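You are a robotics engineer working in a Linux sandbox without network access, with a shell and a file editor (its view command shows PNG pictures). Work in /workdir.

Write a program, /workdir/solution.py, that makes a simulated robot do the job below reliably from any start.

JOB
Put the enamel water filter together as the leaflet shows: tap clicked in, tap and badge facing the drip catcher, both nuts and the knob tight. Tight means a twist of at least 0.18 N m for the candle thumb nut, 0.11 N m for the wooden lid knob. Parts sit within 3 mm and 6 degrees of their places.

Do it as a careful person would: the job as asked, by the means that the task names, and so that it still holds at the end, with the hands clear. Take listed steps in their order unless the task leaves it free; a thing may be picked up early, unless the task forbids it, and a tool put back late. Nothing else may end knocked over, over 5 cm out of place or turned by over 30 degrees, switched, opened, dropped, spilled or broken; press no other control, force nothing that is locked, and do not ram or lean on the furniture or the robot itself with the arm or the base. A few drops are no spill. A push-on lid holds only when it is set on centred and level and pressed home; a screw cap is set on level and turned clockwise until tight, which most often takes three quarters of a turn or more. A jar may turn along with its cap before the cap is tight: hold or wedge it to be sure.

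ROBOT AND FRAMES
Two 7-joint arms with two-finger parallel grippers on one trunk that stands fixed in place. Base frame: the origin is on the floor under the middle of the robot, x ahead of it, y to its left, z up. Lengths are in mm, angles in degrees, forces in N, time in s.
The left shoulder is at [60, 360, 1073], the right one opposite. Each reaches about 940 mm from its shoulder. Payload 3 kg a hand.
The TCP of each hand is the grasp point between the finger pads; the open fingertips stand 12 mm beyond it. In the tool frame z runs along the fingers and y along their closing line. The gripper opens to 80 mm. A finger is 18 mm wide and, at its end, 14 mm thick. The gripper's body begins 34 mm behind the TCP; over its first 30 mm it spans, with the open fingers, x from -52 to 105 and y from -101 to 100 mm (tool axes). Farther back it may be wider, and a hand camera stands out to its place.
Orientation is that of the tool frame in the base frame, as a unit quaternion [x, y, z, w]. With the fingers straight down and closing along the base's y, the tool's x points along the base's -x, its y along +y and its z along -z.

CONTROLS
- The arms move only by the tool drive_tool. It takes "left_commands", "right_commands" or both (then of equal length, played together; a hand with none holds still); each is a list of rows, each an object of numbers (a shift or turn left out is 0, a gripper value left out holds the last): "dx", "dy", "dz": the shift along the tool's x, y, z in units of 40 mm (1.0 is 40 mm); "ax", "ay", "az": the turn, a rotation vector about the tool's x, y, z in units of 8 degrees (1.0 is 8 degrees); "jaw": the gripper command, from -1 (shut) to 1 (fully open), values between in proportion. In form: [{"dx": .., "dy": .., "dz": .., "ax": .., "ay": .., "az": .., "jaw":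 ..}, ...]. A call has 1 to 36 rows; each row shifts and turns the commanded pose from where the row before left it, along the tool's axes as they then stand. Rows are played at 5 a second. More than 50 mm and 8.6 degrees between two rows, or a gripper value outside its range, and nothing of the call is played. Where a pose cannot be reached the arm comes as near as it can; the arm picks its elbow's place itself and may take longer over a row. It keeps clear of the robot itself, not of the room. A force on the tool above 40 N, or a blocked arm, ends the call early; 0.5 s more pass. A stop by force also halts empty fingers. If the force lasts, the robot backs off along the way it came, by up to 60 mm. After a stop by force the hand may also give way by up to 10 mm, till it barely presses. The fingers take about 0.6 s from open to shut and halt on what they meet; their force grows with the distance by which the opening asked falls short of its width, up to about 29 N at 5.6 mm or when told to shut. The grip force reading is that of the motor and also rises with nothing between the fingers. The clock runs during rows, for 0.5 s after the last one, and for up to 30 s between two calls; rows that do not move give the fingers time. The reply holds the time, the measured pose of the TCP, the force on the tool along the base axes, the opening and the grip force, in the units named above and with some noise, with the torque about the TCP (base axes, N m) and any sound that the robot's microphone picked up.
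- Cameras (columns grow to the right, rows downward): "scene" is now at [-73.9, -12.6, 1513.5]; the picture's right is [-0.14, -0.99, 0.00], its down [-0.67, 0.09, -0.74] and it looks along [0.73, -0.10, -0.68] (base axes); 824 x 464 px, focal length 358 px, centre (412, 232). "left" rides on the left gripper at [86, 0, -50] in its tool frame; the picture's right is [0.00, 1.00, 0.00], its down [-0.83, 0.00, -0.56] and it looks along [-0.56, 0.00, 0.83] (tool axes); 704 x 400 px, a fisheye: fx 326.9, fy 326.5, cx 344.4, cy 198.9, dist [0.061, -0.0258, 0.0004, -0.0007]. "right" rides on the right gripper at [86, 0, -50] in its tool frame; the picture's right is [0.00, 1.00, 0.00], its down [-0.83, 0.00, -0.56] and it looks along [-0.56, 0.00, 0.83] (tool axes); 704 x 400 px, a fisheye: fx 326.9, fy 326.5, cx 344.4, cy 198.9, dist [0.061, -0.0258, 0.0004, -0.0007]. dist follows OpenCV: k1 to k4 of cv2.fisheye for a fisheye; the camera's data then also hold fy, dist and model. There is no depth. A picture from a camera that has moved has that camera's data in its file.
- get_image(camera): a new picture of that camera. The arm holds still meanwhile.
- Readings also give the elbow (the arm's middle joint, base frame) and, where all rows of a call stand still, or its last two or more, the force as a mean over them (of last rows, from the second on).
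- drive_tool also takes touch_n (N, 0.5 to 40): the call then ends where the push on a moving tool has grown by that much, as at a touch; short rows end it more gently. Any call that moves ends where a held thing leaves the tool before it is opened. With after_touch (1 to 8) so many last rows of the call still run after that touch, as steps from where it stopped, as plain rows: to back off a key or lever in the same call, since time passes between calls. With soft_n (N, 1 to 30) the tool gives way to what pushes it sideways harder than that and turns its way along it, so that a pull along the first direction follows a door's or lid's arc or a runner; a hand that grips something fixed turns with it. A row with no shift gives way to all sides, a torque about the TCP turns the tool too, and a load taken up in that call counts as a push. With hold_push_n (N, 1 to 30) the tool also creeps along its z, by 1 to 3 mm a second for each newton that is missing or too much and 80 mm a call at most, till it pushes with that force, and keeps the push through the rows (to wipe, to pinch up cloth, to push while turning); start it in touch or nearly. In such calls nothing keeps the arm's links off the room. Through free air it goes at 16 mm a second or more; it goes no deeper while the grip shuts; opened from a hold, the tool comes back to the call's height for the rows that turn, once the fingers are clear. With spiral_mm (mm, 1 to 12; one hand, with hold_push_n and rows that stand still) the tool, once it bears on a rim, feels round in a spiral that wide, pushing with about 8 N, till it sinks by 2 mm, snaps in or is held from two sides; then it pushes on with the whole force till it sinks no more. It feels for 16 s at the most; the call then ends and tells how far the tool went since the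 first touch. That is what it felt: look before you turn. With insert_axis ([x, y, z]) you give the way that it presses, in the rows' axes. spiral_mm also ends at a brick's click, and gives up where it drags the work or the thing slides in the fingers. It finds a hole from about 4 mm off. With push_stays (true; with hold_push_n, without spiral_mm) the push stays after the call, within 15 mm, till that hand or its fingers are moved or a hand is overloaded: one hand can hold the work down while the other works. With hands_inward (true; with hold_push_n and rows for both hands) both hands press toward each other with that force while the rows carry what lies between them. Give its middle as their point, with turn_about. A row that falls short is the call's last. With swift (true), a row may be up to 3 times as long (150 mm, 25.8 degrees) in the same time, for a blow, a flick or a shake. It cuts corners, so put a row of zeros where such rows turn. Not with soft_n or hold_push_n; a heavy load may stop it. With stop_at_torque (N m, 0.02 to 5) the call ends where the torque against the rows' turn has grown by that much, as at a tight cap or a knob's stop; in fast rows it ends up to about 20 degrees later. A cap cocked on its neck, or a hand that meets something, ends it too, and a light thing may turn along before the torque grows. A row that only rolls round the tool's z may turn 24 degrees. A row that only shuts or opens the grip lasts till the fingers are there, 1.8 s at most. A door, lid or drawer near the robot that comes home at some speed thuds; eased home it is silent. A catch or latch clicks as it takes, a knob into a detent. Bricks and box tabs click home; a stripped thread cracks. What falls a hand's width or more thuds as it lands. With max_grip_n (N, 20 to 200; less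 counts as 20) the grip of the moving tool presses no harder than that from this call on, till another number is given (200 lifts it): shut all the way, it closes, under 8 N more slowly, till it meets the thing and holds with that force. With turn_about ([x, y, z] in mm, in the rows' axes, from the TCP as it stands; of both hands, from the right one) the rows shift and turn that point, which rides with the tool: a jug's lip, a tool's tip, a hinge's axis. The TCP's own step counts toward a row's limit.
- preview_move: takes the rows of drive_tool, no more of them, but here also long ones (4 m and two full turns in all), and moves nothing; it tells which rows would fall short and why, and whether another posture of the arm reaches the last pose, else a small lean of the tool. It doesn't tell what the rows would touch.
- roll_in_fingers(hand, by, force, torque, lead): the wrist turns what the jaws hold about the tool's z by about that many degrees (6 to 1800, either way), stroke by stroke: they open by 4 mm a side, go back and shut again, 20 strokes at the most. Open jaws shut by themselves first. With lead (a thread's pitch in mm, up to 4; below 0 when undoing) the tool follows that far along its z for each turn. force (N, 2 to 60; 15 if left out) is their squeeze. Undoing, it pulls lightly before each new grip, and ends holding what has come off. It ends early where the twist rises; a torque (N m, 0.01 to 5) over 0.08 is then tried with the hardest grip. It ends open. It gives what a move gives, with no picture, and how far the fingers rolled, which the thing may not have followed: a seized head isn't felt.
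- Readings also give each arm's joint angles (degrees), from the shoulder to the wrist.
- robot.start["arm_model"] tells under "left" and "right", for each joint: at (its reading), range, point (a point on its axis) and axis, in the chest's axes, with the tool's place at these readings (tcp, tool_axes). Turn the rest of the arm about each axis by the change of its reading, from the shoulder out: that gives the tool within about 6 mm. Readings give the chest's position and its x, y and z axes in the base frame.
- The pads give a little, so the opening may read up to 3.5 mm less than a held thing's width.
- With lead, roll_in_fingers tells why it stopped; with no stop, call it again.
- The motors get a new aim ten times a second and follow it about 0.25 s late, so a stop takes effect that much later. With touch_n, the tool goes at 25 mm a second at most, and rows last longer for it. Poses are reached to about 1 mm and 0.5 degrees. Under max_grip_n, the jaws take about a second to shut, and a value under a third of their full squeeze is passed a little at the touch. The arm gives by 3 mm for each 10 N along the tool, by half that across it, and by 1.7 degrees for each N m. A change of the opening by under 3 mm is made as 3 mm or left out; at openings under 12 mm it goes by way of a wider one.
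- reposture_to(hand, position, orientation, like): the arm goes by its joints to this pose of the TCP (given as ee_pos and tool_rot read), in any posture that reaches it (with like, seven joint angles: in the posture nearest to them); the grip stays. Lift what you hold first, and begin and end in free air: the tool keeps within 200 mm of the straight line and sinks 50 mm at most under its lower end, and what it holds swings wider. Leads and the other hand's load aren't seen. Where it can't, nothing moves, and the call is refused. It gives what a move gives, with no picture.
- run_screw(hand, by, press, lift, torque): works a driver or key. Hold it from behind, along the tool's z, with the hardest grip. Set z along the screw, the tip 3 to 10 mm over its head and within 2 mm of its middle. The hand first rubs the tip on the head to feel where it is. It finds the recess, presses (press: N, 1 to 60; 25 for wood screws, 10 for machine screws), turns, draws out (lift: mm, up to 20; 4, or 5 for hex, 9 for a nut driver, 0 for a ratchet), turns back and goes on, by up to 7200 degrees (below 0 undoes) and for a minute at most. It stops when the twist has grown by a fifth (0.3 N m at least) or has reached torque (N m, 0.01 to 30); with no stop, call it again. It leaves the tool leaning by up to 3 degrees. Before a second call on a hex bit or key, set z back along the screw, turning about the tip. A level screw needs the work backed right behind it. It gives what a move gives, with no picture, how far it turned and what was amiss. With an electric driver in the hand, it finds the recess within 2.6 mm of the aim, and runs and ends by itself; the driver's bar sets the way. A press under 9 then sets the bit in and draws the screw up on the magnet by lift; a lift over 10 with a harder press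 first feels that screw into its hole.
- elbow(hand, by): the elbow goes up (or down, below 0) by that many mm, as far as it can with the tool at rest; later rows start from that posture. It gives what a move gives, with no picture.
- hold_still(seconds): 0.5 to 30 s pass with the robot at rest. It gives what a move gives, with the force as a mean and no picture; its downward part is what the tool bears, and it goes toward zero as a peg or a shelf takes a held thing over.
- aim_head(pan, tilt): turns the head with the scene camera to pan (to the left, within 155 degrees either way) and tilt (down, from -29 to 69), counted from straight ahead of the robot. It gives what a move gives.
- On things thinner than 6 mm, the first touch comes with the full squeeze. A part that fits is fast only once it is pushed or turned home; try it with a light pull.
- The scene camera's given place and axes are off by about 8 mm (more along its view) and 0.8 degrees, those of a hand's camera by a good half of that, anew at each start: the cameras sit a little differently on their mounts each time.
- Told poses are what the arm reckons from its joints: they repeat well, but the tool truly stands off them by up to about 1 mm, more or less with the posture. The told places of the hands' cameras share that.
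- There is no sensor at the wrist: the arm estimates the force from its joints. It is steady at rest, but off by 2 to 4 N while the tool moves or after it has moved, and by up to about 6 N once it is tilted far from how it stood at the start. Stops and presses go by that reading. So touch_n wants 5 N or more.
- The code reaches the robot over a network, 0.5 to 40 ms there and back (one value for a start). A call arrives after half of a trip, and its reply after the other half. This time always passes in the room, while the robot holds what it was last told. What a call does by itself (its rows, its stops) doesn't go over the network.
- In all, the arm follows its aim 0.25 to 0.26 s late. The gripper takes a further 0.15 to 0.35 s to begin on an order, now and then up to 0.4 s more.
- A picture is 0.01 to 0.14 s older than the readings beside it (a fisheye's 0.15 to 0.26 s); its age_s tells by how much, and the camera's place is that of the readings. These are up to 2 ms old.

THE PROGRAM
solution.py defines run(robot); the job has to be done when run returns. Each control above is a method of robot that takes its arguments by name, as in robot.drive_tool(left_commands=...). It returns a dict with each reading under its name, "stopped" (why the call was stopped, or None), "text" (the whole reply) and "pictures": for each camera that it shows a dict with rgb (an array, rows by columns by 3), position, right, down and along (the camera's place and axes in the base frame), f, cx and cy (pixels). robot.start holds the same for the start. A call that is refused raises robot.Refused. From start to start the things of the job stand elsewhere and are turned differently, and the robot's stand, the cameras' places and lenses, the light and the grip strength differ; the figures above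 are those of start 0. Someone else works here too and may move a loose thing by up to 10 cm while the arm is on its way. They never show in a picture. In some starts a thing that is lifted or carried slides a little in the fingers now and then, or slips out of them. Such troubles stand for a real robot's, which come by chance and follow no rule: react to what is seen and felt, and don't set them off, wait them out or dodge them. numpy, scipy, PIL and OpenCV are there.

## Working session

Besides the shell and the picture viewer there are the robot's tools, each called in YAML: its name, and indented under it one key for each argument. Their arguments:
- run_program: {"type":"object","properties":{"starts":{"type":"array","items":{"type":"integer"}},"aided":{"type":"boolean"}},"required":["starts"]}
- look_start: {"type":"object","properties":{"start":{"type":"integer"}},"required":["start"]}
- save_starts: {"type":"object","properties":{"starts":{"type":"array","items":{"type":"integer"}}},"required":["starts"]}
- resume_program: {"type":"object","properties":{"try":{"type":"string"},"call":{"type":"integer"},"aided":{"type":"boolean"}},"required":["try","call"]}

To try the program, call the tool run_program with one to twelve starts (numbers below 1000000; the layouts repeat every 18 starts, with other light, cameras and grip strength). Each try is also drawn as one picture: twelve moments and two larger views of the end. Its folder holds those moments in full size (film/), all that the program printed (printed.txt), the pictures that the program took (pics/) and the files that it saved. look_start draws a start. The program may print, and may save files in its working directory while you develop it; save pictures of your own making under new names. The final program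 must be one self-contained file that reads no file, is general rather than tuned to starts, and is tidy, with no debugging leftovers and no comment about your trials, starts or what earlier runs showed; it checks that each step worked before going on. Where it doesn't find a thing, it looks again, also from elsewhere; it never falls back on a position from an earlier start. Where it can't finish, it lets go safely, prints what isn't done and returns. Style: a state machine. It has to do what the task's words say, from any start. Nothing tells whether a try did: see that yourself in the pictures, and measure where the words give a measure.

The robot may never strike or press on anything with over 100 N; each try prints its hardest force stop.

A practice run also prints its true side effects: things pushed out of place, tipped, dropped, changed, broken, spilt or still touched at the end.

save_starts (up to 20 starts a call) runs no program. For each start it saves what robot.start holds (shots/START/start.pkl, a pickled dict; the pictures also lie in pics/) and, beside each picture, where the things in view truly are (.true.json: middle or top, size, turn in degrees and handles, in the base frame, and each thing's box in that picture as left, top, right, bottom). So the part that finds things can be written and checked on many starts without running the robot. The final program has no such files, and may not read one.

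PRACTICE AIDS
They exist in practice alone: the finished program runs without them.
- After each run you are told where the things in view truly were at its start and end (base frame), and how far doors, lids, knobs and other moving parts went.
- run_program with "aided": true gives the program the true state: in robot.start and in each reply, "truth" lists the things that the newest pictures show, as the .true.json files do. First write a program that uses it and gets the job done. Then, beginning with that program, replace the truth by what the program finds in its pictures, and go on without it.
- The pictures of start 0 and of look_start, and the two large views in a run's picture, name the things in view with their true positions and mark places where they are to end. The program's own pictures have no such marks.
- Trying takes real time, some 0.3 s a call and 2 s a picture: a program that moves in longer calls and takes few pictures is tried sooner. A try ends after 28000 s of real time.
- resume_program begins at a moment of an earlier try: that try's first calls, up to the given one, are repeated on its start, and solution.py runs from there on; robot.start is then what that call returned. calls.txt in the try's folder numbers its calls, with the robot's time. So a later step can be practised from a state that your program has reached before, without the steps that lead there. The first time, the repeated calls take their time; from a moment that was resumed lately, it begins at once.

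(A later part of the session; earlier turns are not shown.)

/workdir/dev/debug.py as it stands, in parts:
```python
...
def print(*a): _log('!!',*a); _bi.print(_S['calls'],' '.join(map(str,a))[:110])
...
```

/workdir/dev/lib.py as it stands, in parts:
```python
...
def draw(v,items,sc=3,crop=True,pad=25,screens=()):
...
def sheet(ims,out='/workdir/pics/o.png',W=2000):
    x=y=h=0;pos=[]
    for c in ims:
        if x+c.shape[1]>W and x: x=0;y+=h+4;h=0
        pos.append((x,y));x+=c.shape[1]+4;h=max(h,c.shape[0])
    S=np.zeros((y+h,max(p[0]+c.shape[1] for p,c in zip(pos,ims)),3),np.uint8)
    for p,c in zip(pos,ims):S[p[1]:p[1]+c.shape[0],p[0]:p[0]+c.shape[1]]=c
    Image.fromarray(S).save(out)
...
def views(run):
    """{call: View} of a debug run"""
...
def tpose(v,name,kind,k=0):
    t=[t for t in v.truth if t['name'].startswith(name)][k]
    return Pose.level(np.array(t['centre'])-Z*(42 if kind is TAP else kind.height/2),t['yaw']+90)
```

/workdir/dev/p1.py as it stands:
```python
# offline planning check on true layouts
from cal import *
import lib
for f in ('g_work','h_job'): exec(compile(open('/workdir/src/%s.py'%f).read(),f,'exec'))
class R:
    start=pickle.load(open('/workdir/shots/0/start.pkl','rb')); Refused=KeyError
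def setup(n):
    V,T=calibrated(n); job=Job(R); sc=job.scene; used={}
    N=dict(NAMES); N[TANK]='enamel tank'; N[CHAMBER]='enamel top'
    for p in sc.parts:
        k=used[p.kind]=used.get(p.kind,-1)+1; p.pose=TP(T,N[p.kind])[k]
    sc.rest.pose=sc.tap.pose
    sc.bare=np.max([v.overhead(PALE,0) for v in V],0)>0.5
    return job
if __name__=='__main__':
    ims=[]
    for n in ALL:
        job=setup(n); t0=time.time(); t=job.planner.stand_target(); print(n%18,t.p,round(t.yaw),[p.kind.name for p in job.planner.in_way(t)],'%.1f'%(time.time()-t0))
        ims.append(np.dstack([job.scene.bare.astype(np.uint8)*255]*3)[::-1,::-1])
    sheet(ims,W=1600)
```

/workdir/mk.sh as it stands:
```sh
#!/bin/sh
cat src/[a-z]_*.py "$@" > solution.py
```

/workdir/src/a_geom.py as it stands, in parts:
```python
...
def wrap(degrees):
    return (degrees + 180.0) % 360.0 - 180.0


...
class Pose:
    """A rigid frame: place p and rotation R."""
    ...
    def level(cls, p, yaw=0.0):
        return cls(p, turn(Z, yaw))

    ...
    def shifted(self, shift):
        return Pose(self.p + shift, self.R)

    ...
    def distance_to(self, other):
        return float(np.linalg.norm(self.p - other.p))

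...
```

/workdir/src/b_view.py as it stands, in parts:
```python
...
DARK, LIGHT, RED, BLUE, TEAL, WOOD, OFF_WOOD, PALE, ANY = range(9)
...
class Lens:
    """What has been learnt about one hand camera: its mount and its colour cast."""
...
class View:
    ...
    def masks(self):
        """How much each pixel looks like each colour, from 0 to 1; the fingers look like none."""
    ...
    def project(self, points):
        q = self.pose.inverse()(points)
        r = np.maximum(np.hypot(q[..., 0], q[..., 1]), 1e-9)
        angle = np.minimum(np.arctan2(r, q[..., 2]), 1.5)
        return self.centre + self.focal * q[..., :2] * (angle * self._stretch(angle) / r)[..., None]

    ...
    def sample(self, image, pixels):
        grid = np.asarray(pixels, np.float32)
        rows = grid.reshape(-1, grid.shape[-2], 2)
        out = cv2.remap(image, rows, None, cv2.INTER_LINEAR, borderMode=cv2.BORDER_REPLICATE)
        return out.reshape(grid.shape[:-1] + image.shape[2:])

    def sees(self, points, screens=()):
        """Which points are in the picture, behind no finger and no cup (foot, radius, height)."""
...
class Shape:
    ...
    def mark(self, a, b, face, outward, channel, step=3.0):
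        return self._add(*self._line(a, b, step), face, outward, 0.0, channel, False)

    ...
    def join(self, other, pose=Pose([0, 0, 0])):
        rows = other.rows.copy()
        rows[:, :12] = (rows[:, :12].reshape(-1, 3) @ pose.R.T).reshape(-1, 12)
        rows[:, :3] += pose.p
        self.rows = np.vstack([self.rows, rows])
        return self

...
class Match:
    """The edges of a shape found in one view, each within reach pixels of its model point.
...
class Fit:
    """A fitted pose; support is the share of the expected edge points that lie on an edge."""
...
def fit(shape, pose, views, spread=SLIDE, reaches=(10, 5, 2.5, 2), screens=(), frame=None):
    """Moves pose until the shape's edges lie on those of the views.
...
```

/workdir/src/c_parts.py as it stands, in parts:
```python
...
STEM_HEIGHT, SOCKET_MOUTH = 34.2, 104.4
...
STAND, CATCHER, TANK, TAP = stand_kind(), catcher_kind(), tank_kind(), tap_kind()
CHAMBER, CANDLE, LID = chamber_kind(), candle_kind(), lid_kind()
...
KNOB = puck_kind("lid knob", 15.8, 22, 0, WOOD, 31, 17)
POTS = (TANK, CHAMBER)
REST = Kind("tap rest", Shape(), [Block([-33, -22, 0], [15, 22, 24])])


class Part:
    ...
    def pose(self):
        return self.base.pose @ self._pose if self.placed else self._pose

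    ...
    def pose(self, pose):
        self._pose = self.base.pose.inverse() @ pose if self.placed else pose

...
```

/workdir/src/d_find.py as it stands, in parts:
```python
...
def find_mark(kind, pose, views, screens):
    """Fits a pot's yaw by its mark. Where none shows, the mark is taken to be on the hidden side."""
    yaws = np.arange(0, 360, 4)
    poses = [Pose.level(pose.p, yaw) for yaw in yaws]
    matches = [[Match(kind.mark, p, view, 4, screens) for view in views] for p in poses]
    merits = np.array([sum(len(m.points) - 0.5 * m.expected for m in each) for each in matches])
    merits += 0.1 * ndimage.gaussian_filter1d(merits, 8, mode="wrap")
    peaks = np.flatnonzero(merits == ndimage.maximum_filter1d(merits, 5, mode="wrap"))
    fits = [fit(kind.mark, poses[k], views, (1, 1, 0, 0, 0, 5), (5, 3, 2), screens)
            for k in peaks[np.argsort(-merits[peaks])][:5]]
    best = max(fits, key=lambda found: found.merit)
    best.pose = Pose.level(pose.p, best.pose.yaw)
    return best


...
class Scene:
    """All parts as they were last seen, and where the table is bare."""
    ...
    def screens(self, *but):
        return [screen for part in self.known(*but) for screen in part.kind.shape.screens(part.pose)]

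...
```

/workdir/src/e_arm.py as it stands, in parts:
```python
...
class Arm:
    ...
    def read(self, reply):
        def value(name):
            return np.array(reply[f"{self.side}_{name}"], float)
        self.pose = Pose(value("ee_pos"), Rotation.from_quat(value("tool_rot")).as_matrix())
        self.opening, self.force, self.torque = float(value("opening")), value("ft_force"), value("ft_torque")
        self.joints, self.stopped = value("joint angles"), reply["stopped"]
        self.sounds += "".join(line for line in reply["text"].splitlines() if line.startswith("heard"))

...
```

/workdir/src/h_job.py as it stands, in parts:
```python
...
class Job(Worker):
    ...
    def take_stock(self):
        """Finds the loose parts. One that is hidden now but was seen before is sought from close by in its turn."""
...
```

```bash
cd /workdir/dev; cat > t105.py <<'E'
from lib import *
V=views('056_start105'); ims=[]; cs=[c for c in V.calls if 210<c<=218]; print(cs)
for c in cs:
    v=V[c]; p=tpose(v,'enamel tank',TANK); print(p.yaw)
    ims.append(draw(v,[(TANK.mark,p)],sc=2,crop=False,screens=TANK.mark.screens(p)))
    f=fit(TANK.mark,p,[v],(1,1,0,0,0,5),(5,3,2)); print(f.hits,f.expected,f.pose.yaw)
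f=find_mark(TANK,p,[V[c] for c in cs],()); print(f.hits,f.expected,f.pose.yaw)
ims=[cv2.resize(np.ascontiguousarray(i),None,fx=.68,fy=.68,interpolation=cv2.INTER_AREA) for i in ims]
sheet(ims)
E
python3 t105.py; cd ..; grep -h 'yaw tank' runs/05[146]*/log.txt | awk '{print $5,$NF}' | tr '\n' ';'; for r in 111 115; do grep -B8 -A4 'pushed False' runs/056_start$r/log.txt | cut -c1-220; echo; done
```

```text
[215, 218]
31.999999999999993
13 14 32.24243225147815
31.999999999999993
50 62 32.53256704640975
63 124 19.66399512453934
True -0.2;True -0.1;True -0.7;True 0.6;True 0.8;True -2.6;True 0.5;True -0.0;True 0.1;True 0.1;True -0.0;True -0.0;True -0.4;True 0.0;True 0.3;True 4.6;True 0.1;True -0.6;False -47.4;True 0.4;True -0.1;True -0.4;True -0.2;True 0.4;True 0.4;True 1.8;True 0.2;True 0.0;True 0.1;True -0.0;True -0.2;True -0.3;True 0.6;True -0.5;True -0.6;True 0.6;True -0.6;True 0.1;True -0.4;True -24.7;False 88.0;False -0.4;True -0.5;True -0.3;True -0.1;True -0.2;True 0.0;True -0.0;True 0.3;True 1.1;True -0.6;True -0.0;True -0.1;True -0.5;True -0.0; 132  217    confirm tank True
 132  217     yaw tank True 1.0 err [ 0.1 -0.5  0. ] yaw 0.0
 132  217 == fit_tap
 132  217   plan tap 2.9 left [670. 294. 774.] yaw -6 lean 20 -> [537. -23. 840.] yaw 1 lean 20
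 137  224     see tap 74/79 [681.1 293.  731.6]  err [-0.9  1.   1.6] yaw 0.5
 143  239   plan tank 3.5 right [785. -40. 905.] yaw 76 lean 30 -> [785. -40. 905.] yaw 76 lean 30
 148  246     see tank 69/94 [704.  -18.2 797. ]  err [-0.   0.8  1. ] yaw 0.0
 158  262    aim [572.7 -19.7 839.9] socket [0.  0.9 0.2] err [-0.  -0.2  0. ] yaw 1.0 err [-1.  -0.5  0.3] yaw 0.0
 171  279    pushed False [559.8 -20.5 840.6] [-4.2 -0.1  2.1]
 174  283    aim [572.7 -20.3 840. ] socket [-0.   0.3  0.3] err [-0.  -0.2  0. ] yaw 0.0 err [-1.4 -0.1  3.2] yaw 0.0
 187  302     heard: snap
 190  306    pushed True [574.9 -21.  842. ] [-5.4  1.8  0.3]
 199  321     see stand 116/139 [662.4 -19.9 730.9]  err [ 0.4 -0.9  0.9] yaw 0.1

 143  242    confirm tank True
 143  242     yaw tank True 2.3 err [-0.1 -0.3  0. ] yaw 0.3
 143  242 == fit_tap
 143  242   plan tap 2.9 left [683. 369. 774.] yaw 9 lean 20 -> [537.  13. 840.] yaw 2 lean 20
 147  248     see tap 64/79 [695.7 370.5 729.5]  err [ 0.7 -0.5 -0.5] yaw -1.6
 156  267   plan tank 3.7 right [778. -19. 905.] yaw 62 lean 30 -> [778. -19. 905.] yaw 62 lean 30
 161  274     see tank 57/91 [704.5  20.6 796.1]  err [0.5 0.6 0.1] yaw 0.3
 168  286    aim [573.6  16.8 839.7] socket [ 0.1  1.3 -0.1] err [ 0.5 -0.4  0. ] yaw 0.3 err [0.4 0.4 3.1] yaw 0.2
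 185  306    pushed False [562.5  16.6 840.5] [-2.4  1.6  2. ]
 188  310    aim [573.4  17.6 840.4] socket [-0.1  2.2  0.6] err [-1.5 -0.4  0. ] yaw 1.3 err [0.6 0.3 3. ] yaw 0.2
 200  329     heard: snap
 204  333    pushed True [576.7  17.2 842.4] [-3.6  0.8 -4.8]
 213  347     see stand 122/141 [663.3  20.5 730.7]  err [ 0.3 -0.5  0.7] yaw 0.3
```

View /workdir/pics/o.png

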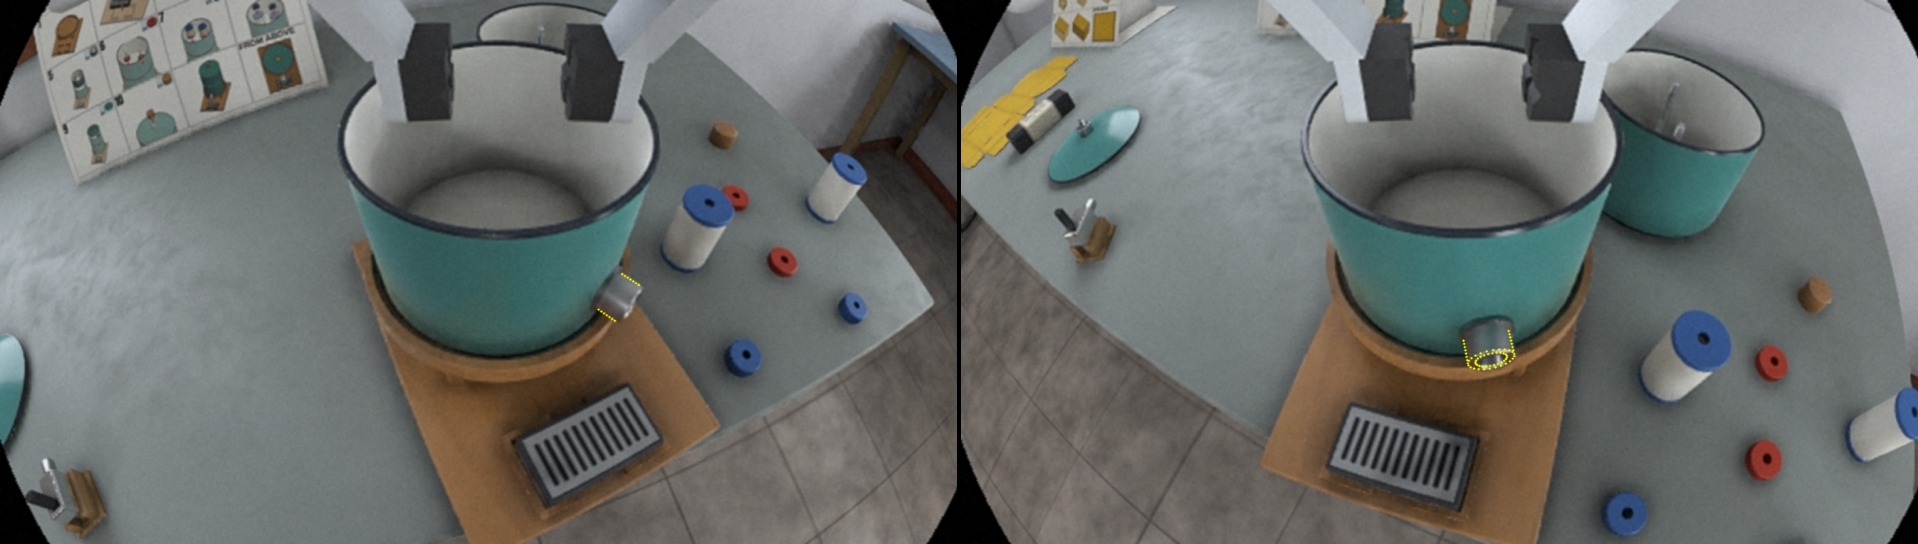

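```bash
cd /workdir/dev; cat > tmark.py <<'E'
from lib import *
import time
from multiprocessing import Pool
def fm(kind,pose,views,screens,step,reach,size,top,exact):
    poses=[Pose.level(pose.p,yaw) for yaw in range(0,360,step)]
    matches=[[Match(kind.mark,p,view,reach,screens) for view in views] for p in poses]
    merits=np.array([Fit(p,e).merit if exact else sum(len(m.points)-0.5*m.expected for m in e) for p,e in zip(poses,matches)])
    merits+=0.1*ndimage.gaussian_filter1d(merits,32/step,mode='wrap')
    peaks=np.flatnonzero(merits==ndimage.maximum_filter1d(merits,size,mode='wrap'))
    fits=[fit(kind.mark,poses[k],views,(1,1,0,0,0,5),(5,3,2),screens) for k in peaks[np.argsort(-merits[peaks])][:top]]
    return max(fits,key=lambda f:f.merit)
VAR={'old':(4,4,5,5,0),'2/2/5/8':(2,2,5,8,0),'2/3/3/12':(2,3,3,12,0),'2/2/5/8x':(2,2,5,8,1),'4/4/1/20':(4,4,1,20,0)}
def one(d):
    out=[]; L=open(d+'/log.txt').read().splitlines(); V=views(os.path.basename(d)); c0=0; state=''
    rng=np.random.default_rng(1)
    for l in L:
        c=int(l.split()[0])
        if '== ' in l: c0=c; state=l.split()[-1]
        if '  yaw t' in l:
            K,n=(TANK,'enamel tank') if 'yaw tank' in l else (CHAMBER,'enamel top')
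            cs=[k for k in V.calls if c0<=k<=c]; cs=cs[-8:] if state=='take_stock' else cs[-2:]
            vs=[V[k] for k in cs]; p=None; scr=[]
            for v in vs:
                try: p=tpose(v,n,K)
                except IndexError: pass
            on,OK=('enamel top',CHAMBER) if K is TANK else ('enamel tank',TANK)
            for v in vs:
                try: scr=OK.shape.screens(tpose(v,on,OK))
                except IndexError: pass
            if p is None: continue
            r={}
            for k,a in VAR.items():
                t=time.process_time(); f=fm(K,p.shifted(np.r_[rng.uniform(-.7,.7,2),0]),vs,scr,*a); r[k]=(round(wrap(f.pose.yaw-p.yaw),1),f.hits,f.expected,time.process_time()-t)
            out.append((os.path.basename(d),c,K.name,state,r))
    return out
if __name__=='__main__':
    with Pool(4) as P: R=sum(P.map(one,sorted(glob.glob('/workdir/runs/05[146]*'))),[])
    print(len(R))
    for k in VAR: print(k,'bad',sum(abs(x[4][k][0])>3 for x in R),'bad placed',sum(abs(x[4][k][0])>3 for x in R if x[3]!='take_stock'),'t %.1f'%np.mean([x[4][k][3] for x in R]))
    for x in R:
        if any(abs(v[0])>3 for v in x[4].values()): print(*x[:4],[(float(v[0]),v[1],v[2]) for v in x[4].values()])
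E
time python3 tmark.py
```

```text
119
old bad 23 bad placed 1 t 0.5
2/2/5/8 bad 22 bad placed 0 t 0.9
2/3/3/12 bad 22 bad placed 1 t 1.1
2/2/5/8x bad 30 bad placed 1 t 1.0
4/4/1/20 bad 24 bad placed 1 t 0.8
051_start57 30 tank take_stock [(4.3, 162, 324), (3.0, 169, 324), (2.9, 170, 324), (1.4, 174, 324), (1.2, 176, 324)]
051_start57 30 top chamber take_stock [(7.9, 89, 219), (4.8, 95, 225), (4.6, 96, 228), (4.8, 90, 225), (4.8, 92, 225)]
051_start63 30 tank take_stock [(-2.6, 146, 278), (168.1, 8, 15), (-2.9, 153, 288), (169.4, 9, 15), (-3.1, 158, 305)]
051_start73 30 tank take_stock [(3.7, 125, 262), (-2.6, 138, 214), (-2.2, 133, 214), (-7.1, 109, 214), (-0.5, 136, 214)]
051_start73 30 top chamber take_stock [(180.0, 112, 230), (179.3, 119, 230), (-179.7, 119, 231), (-177.6, 126, 232), (179.5, 123, 230)]
051_start74 31 tank take_stock [(-0.9, 164, 323), (127.9, 43, 88), (159.1, 12, 23), (147.3, 15, 28), (-3.2, 165, 319)]
051_start76 31 tank take_stock [(-4.3, 176, 324), (-2.7, 176, 340), (-2.4, 196, 372), (-4.4, 176, 324), (-4.7, 177, 324)]
051_start77 30 top chamber take_stock [(-0.4, 178, 294), (2.6, 136, 293), (0.0, 182, 293), (4.2, 133, 291), (-0.4, 171, 294)]
051_start82 30 tank take_stock [(-2.4, 134, 283), (172.4, 19, 19), (-4.9, 162, 283), (-4.9, 170, 283), (-5.1, 159, 283)]
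051_start87 30 tank take_stock [(-53.7, 88, 199), (-6.2, 27, 39), (-53.0, 92, 199), (-5.8, 25, 39), (-51.7, 94, 198)]
054_start106 31 tank take_stock [(78.3, 4, 19), (-6.9, 138, 262), (54.5, 16, 45), (78.6, 6, 18), (-7.3, 134, 262)]
054_start106 31 top chamber take_stock [(-171.0, 98, 209), (-174.0, 97, 209), (-171.7, 99, 210), (-170.3, 87, 209), (-172.3, 105, 210)]
054_start73 30 tank take_stock [(3.7, 123, 262), (6.5, 124, 262), (-0.1, 142, 214), (-154.0, 2, 5), (-0.3, 143, 214)]
054_start73 30 top chamber take_stock [(-177.6, 125, 232), (-179.9, 112, 231), (-177.1, 123, 232), (-177.6, 124, 232), (-177.1, 124, 232)]
054_start74 31 tank take_stock [(146.4, 13, 28), (158.7, 15, 24), (157.7, 14, 26), (171.1, 13, 15), (-3.0, 164, 317)]
054_start74 31 top chamber take_stock [(0.9, 153, 286), (0.9, 148, 287), (1.0, 151, 285), (179.8, 103, 211), (1.0, 148, 286)]
054_start76 31 tank take_stock [(-0.8, 201, 372), (-2.3, 213, 372), (-2.4, 206, 372), (-8.9, 184, 324), (-1.0, 197, 372)]
054_start92 30 tank take_stock [(3.1, 197, 335), (3.0, 203, 333), (2.8, 196, 335), (1.9, 195, 331), (2.5, 196, 335)]
054_start92 30 top chamber take_stock [(0.1, 147, 292), (-0.2, 159, 297), (-179.7, 120, 213), (-179.8, 118, 214), (-179.7, 118, 213)]
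054_start96 30 tank take_stock [(-0.3, 177, 324), (-0.1, 179, 324), (-0.4, 180, 324), (163.3, 6, 13), (-2.3, 181, 372)]
054_start98 30 top chamber take_stock [(7.1, 120, 269), (7.1, 121, 269), (7.2, 119, 269), (7.0, 120, 268), (7.6, 122, 268)]
056_start102 30 tank take_stock [(0.0, 139, 288), (-2.1, 153, 285), (-2.1, 147, 285), (-2.8, 155, 283), (-3.1, 154, 283)]
056_start102 30 top chamber take_stock [(12.6, 119, 210), (1.1, 98, 216), (12.6, 116, 210), (0.6, 95, 214), (12.9, 117, 210)]
056_start102 188 tank place_tank [(-0.1, 91, 124), (0.5, 83, 124), (0.3, 82, 124), (-116.9, 6, 9), (0.4, 89, 124)]
056_start105 30 tank take_stock [(-44.1, 89, 194), (-23.6, 23, 42), (-23.3, 24, 42), (-23.6, 26, 42), (-23.0, 26, 42)]
056_start105 30 top chamber take_stock [(4.6, 71, 218), (-6.0, 95, 237), (161.2, 89, 255), (-6.0, 97, 237), (-0.8, 92, 223)]
056_start105 218 tank place_tank [(-12.3, 63, 124), (0.8, 62, 76), (0.5, 62, 76), (0.3, 59, 76), (0.9, 62, 76)]
056_start105 307 tank place_tank [(-0.0, 14, 20), (-0.3, 14, 20), (94.0, 65, 124), (-0.1, 14, 20), (95.4, 58, 124)]
056_start111 31 tank take_stock [(150.8, 10, 21), (169.0, 4, 4), (167.0, 4, 6), (169.0, 4, 4), (151.4, 10, 19)]
056_start111 31 top chamber take_stock [(0.5, 102, 232), (7.9, 107, 221), (2.6, 88, 228), (8.0, 107, 220), (8.1, 109, 219)]
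056_start115 30 tank take_stock [(-179.0, 0, 7), (-175.0, 0, 4), (158.8, 15, 36), (-173.0, 0, 4), (7.0, 127, 287)]
056_start115 30 top chamber take_stock [(173.8, 103, 214), (173.9, 103, 214), (174.9, 106, 214), (174.8, 103, 214), (174.9, 106, 214)]
056_start118 30 top chamber take_stock [(6.4, 100, 218), (5.4, 99, 215), (5.9, 100, 217), (8.5, 120, 224), (8.8, 117, 224)]
056_start74 31 tank take_stock [(148.1, 11, 28), (157.7, 15, 25), (129.0, 41, 87), (158.3, 16, 25), (-3.2, 159, 317)]
056_start96 30 tank take_stock [(0.6, 153, 324), (154.7, 8, 19), (165.2, 8, 11), (165.5, 7, 11), (3.6, 153, 324)]
056_start96 30 top chamber take_stock [(3.3, 212, 348), (3.2, 214, 350), (3.1, 213, 350), (3.4, 208, 350), (3.6, 212, 350)]
real	4m45.989s
user	8m37.536s
sys	0m0.727s
```

```bash
cd /workdir/dev; cat > tmark2.py <<'E'
from lib import *
from multiprocessing import Pool
SP=np.array([[-x,y,STEM_HEIGHT+np.sqrt(12.9**2-y*y)] for x in range(90,103,3) for y in (-6,0,6)])
def one(d):
    out=[]; L=open(d+'/log.txt').read().splitlines(); V=views(os.path.basename(d)); c0=0; state=''
    for l in L:
        c=int(l.split()[0])
        if '== ' in l: c0=c; state=l.split()[-1]
        if '  yaw tank' in l and state!='take_stock':
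            vs=[V[k] for k in [k for k in V.calls if c0<=k<=c][-2:]]; p=tpose(vs[-1],'enamel tank',TANK)
            poses=[Pose.level(p.p,yaw) for yaw in range(0,360,2)]
            merits=np.array([sum(len(m.points)-0.5*m.expected for m in [Match(TANK.mark,q,v,2) for v in vs]) for q in poses])
            peaks=np.flatnonzero(merits==ndimage.maximum_filter1d(merits,5,mode='wrap'))
            fits=[fit(TANK.mark,poses[k],vs,(1,1,0,0,0,5),(5,3,2)) for k in peaks[np.argsort(-merits[peaks])][:12]]
            def col(f,C):
                P=f.pose(SP); return sum((v.sample(v.masks[C],v.project(P))*v.sees(P,TANK.mark.screens(f.pose))).sum() for v in vs)
            T=[f for f in fits if abs(wrap(f.pose.yaw-p.yaw))<2.5]; F=[f for f in fits if abs(wrap(f.pose.yaw-p.yaw))>4]
            d_=lambda f:'%d/%d w%.0f t%.0f'%(f.hits,f.expected,col(f,WOOD),col(f,TEAL))
            t=max(T,key=lambda f:f.merit,default=None); f=max(F,key=lambda f:f.merit)
            out.append((t.merit-f.merit if t else -99,os.path.basename(d),c,round(p.yaw),t and d_(t),d_(f),round(wrap(f.pose.yaw-p.yaw))))
    return out
if __name__=='__main__':
    with Pool(4) as P: R=sum(P.map(one,sorted(glob.glob('/workdir/runs/05[146]*'))),[])
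    for x in sorted(R)[:14]: print(*x)
    print(len(R))
E
time python3 tmark2.py
```

```text
3.0 056_start105 307 -64 14/20 w0 t0 63/124 w4 t18 94
14.0 056_start105 218 32 58/76 w0 t0 44/76 w2 t5 6
16.0 051_start87 225 54 57/76 w0 t0 41/76 w3 t8 -15
22.5 056_start102 188 -3 85/124 w0 t0 5/9 w0 t0 -117
23.0 051_start77 189 5 92/124 w0 t0 69/124 w0 t9 -12
23.5 051_start73 224 7 92/124 w0 t0 47/81 w7 t12 -33
24.0 054_start73 173 5 93/124 w0 t0 69/124 w5 t14 15
25.0 054_start106 162 -5 87/124 w0 t0 0/0 w0 t0 127
25.0 054_start76 156 0 87/124 w0 t0 62/124 w5 t14 14
25.0 054_start92 203 2 89/124 w0 t0 64/124 w1 t5 -10
26.0 051_start63 173 9 88/124 w0 t0 0/0 w0 t0 127
26.0 051_start73 194 10 88/124 w0 t0 0/0 w0 t0 130
26.0 051_start76 152 1 91/124 w0 t0 65/124 w5 t11 13
26.0 054_start98 180 2 91/124 w0 t0 65/124 w1 t3 -9
30
real	0m7.689s
user	0m14.502s
sys	0m0.373s
```

```bash
cd /workdir; grep -h 'yaw top' runs/05[146]*/log.txt | sed 's/ tilt.*//' | awk '$1<60{print $6,$NF}' | tr '\n' ';'; echo; grep -c 'plan tank .*lean 0 -> \[.* 896' runs/05[146]*/log.txt | cut -d: -f2 | tr '\n' ' '; python3 - <<'E'
import sys; sys.path.insert(0,'/workdir/dev'); from sub import sub
sub('src/d_find.py','''    yaws = np.arange(0, 360, 4)
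    poses = [Pose.level(pose.p, yaw) for yaw in yaws]
    matches = [[Match(kind.mark, p, view, 4, screens) for view in views] for p in poses]
    merits = np.array([sum(len(m.points) - 0.5 * m.expected for m in each) for each in matches])
    merits += 0.1 * ndimage.gaussian_filter1d(merits, 8, mode="wrap")
    peaks = np.flatnonzero(merits == ndimage.maximum_filter1d(merits, 5, mode="wrap"))
    fits = [fit(kind.mark, poses[k], views, (1, 1, 0, 0, 0, 5), (5, 3, 2), screens)
            for k in peaks[np.argsort(-merits[peaks])][:5]]
    best = max(fits, key=lambda found: found.merit)
''','''    def bare_wall(at):
        points, hiding = at(MARK_SPOTS[kind]), [*screens, *kind.mark.screens(at)]
        return sum(view.sample(view.masks[TEAL], view.project(points)) @ view.sees(points, hiding) for view in views)

    poses = [Pose.level(pose.p, yaw) for yaw in range(0, 360, 3)]
    matches = [[Match(kind.mark, p, view, 3, screens) for view in views] for p in poses]
    merits = np.array([sum(len(m.points) - 0.5 * m.expected for m in each) - 2 * bare_wall(p)
                       for p, each in zip(poses, matches)])
    merits += 0.1 * ndimage.gaussian_filter1d(merits, 10, mode="wrap")
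    peaks = np.flatnonzero(merits == ndimage.maximum_filter1d(merits, 3, mode="wrap"))
    fits = [fit(kind.mark, poses[k], views, (1, 1, 0, 0, 0, 5), (5, 3, 2), screens)
            for k in peaks[np.argsort(-merits[peaks])][:8]]
    best = max(fits, key=lambda found: found.merit - 2 * bare_wall(found.pose))
''')
sub('src/c_parts.py','''POTS = (TANK, CHAMBER)
''','''POTS = (TANK, CHAMBER)
MARK_SPOTS = {TANK: [[-x, y, STEM_HEIGHT + 12] for x in range(90, 103, 3) for y in (-6, 0, 6)],
              CHAMBER: [[-85, y, z] for y in range(-10, 11, 5) for z in (63, 68, 73)]}
''')
E
ls dev/*.py shots | head -120 | tr '\n' ' '
```

```text
True 0.2;True 0.2;True -0.2;True 0.1;True 0.2;True -0.1;True -0.2;True -0.7;True -0.1;True -0.6;True -0.2;True 0.1;True 0.2;True 0.1;True 0.2;True 0.3;True -0.2;True -0.2;True -0.3;True 0.0;True -0.4;True -0.1;True 0.1;True -0.0;
1 1 3 2 1 1 2 2 1 1 1 1 1 1 1 1 1 3 1 1 1 1 1 1 dev/ba.py dev/base.py dev/cal.py dev/debug.py dev/dev_.py dev/dry.py dev/e1.py dev/e2.py dev/e3.py dev/e4.py dev/fk.py dev/fresh.py dev/geo.py dev/hist.py dev/k.py dev/lib.py dev/m1.py dev/m2.py dev/m3.py dev/m4.py dev/meas.py dev/off.py dev/p1.py dev/pad.py dev/pad2.py dev/pad3.py dev/s1.py dev/s2.py dev/s3.py dev/s4.py dev/s5.py dev/sheet.py dev/show.py dev/snap.py dev/sub.py dev/t1.py dev/t10.py dev/t102.py dev/t103.py dev/t104.py dev/t105.py dev/t11.py dev/t12.py dev/t13.py dev/t2.py dev/t20.py dev/t21.py dev/t22.py dev/t3.py dev/t4.py dev/t49.py dev/t5.py dev/t6.py dev/t7.py dev/t8.py dev/t9.py dev/t_c.py dev/t_common.py dev/t_lean.py dev/t_lean2.py dev/t_pick.py dev/t_seat.py dev/t_tap.py dev/t_tap2.py dev/tcan.py dev/tch.py dev/tmark.py dev/tmark2.py dev/tnut.py dev/unused.py dev/v1.py dev/v10.py dev/v11.py dev/v12.py dev/v13.py dev/v14.py dev/v15.py dev/v2.py dev/v3.py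 dev/v4.py dev/v5.py dev/v6.py dev/v7.py dev/v8.py dev/v9.py dev/x1.py dev/x2.py dev/x3.py dev/x4.py dev/x5.py dev/x6.py dev/x7.py dev/x8.py dev/zoom.py  shots: 0 1 10 11 12 13 14 15 16 17 2 3 4 5 6 7 8 9 
```

```bash
cd /workdir/dev; cat > tstock.py <<'E'
from lib import *
import time
from multiprocessing import Pool
def one(d):
    L=open(d+'/log.txt').read().splitlines(); V=views(os.path.basename(d)); out=[]
    c1=next(int(l.split()[0]) for l in L if 'stock missing' in l)
    vs=[V[c] for c in V.calls if c<=c1]; lens={}
    for v in vs:
        l=lens.setdefault(v.side,Lens()); l.gains=v.lens.gains; v.lens=l
    s=Scene(); t=time.process_time(); miss=s.take_stock(vs); t=time.process_time()-t
    def tr(n,K):
        for v in vs:
            try: return tpose(v,n,K)
            except IndexError: pass
    T,C=tr('enamel tank',TANK),tr('enamel top',CHAMBER)
    out.append('%s tank %.1f(%.0f) ch %.1f(%.0f) t%.0f %s'%(os.path.basename(d)[4:],wrap(s.tank.pose.yaw-T.yaw),s.tank.pose.distance_to(T),wrap(s.chamber.pose.yaw-C.yaw),s.chamber.pose.distance_to(C),t,[m.kind.name for m in miss] or ''))
    V=views(os.path.basename(d))
    for l in L:
        c=int(l.split()[0])
        if '== ' in l: c0=c; state=l.split()[-1]
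        if '  yaw t' in l and state!='take_stock':
            K,n=(TANK,'enamel tank') if 'yaw tank' in l else (CHAMBER,'enamel top')
            vs=[V[k] for k in [k for k in V.calls if c0<=k<=c][-2:]]; p=tpose(vs[-1],n,K)
            f=find_mark(K,p,vs,()); e=wrap(f.pose.yaw-p.yaw)
            if abs(e)>1.3 or not (f.hits>=20 and f.support>.5): out.append('   placed %s %d err %.1f %d/%d'%(K.name,c,e,f.hits,f.expected))
    return out
if __name__=='__main__':
    with Pool(4) as P:
        for o in P.map(one,sorted(glob.glob('/workdir/runs/05[146]*'))): print('\n'.join(o))
E
time python3 tstock.py
```

```text
start57 tank -0.2(1) ch 0.2(1) t35 
start63 tank -0.4(1) ch 0.2(1) t35 
start73 tank -0.2(0) ch -0.2(2) t34 
start74 tank -0.0(0) ch 0.1(1) t36 
start76 tank -0.5(1) ch 0.1(1) t33 
start77 tank 0.1(1) ch -0.1(1) t34 
start82 tank 0.5(0) ch -0.2(0) t34 
start87 tank -0.0(2) ch -0.7(1) t34 
start101 tank -0.4(0) ch -0.1(1) t35 
start106 tank 0.3(1) ch -0.5(0) t33 
start73 tank -0.2(0) ch -0.2(2) t34 
start74 tank 0.0(0) ch 0.1(1) t36 
start76 tank -0.4(0) ch 0.2(1) t32 
start92 tank -0.5(1) ch 0.1(1) t35 
start96 tank -0.5(1) ch 0.2(1) t34 
start98 tank 0.1(1) ch 0.3(1) t35 
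start102 tank 0.1(1) ch -0.2(1) t32 
start105 tank 0.0(0) ch -0.2(1) t32 
   placed tank 307 err -0.2 14/20
start107 tank -0.3(0) ch -0.3(1) t33 
start111 tank -0.2(1) ch 0.1(1) t34 
start115 tank 0.0(1) ch -0.5(1) t32 
start118 tank 0.6(0) ch 0.4(1) t32 
start74 tank -0.1(0) ch 0.1(1) t33 
start96 tank -0.4(1) ch 0.0(1) t33 
real	7m4.479s
user	13m58.188s
sys	0m0.831s
```

```bash
cd /workdir; ./mk.sh dev/debug.py; python3 dev/unused.py; cd dev; time python3 dry.py 0 2>&1 | tail -22 | cut -c1-200
```

```text
unused arg _keep r
unused local run first
undefined _SNAP 2096
undefined _SNAP 2089
undefined _SNAP 2090
undefined _SNAP 2103
undefined experiment 2112
undefined _SNAP 2092
undefined _SNAP 2100
[2019, 2031, 2043, 2054, 2061, 2062, 2063, 2064, 2065, 2066, 2067, 2068, 2070, 2072, 2073, 2078, 2079, 2081, 2084, 2095, 2100, 2111] 2113
15 0 OK  10.0 23s relay thumb nut [ 578. -168.]; relay candle seal [ 740. -276.]; relay candle seal [ 650. -276.]; relay drip catcher [596. 246.]
0 0 OK  -80.0 17s relay candle seal [614. 318.]; relay filter candle [ 668. -456.]
10 0 OK  -80.0 16s relay candle seal [596. 408.]; relay candle seal [ 704. -384.]; relay thumb nut [ 776. -510.]
16 0 OK  -50.0 16s relay thumb nut [ 596. -492.]; relay drip catcher [596. 318.]
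17 0 OK  -30.0 17s relay lid knob [ 740. -438.]; relay thumb nut [578. 156.]; relay candle seal [ 650. -474.]
2 0 OK  -40.0 25s relay thumb nut [596. 408.]; relay thumb nut [ 758. -330.]; relay candle seal [ 686. -258.]; relay filter candle [ 794. -420.]; relay lid knob [ 722. -294.]
6 0 OK  -40.0 16s relay lid knob [ 776. -474.]
1 0 OK  20.0 27s relay thumb nut [ 578. -240.]; relay candle seal [ 596. -474.]; relay filter candle [578. 210.]; relay lid knob [ 794. -330.]
3 0 OK  -30.0 11s 
4 0 OK  -110.0 14s relay thumb nut [ 722. -294.]; relay thumb nut [ 722. -330.]
5 0 OK  -10.0 24s relay filter candle [ 794. -384.]; relay candle seal [ 614. -438.]; relay candle seal [ 578. -258.]; relay thumb nut [ 794. -366.]
7 0 OK  20.0 20s relay thumb nut [578. 210.]; relay filter candle [ 596. -186.]
8 0 OK  -50.0 13s relay lid knob [ 596. -420.]; relay candle seal [596. 462.]
9 0 OK  -40.0 17s relay candle seal [ 578. -222.]; relay candle seal [ 704. -348.]; relay thumb nut [ 722. -366.]
11 0 OK  -50.0 14s relay candle seal [614. 480.]; relay candle seal [ 596. -510.]
12 0 OK  10.0 18s relay thumb nut [ 596. -222.]; relay candle seal [578. 246.]; relay drip catcher [650. 336.]
13 0 OK  -70.0 11s relay thumb nut [ 596. -312.]
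14 0 OK  -30.0 12s 
real	5m18.142s
user	5m13.944s
sys	0m0.451s
```

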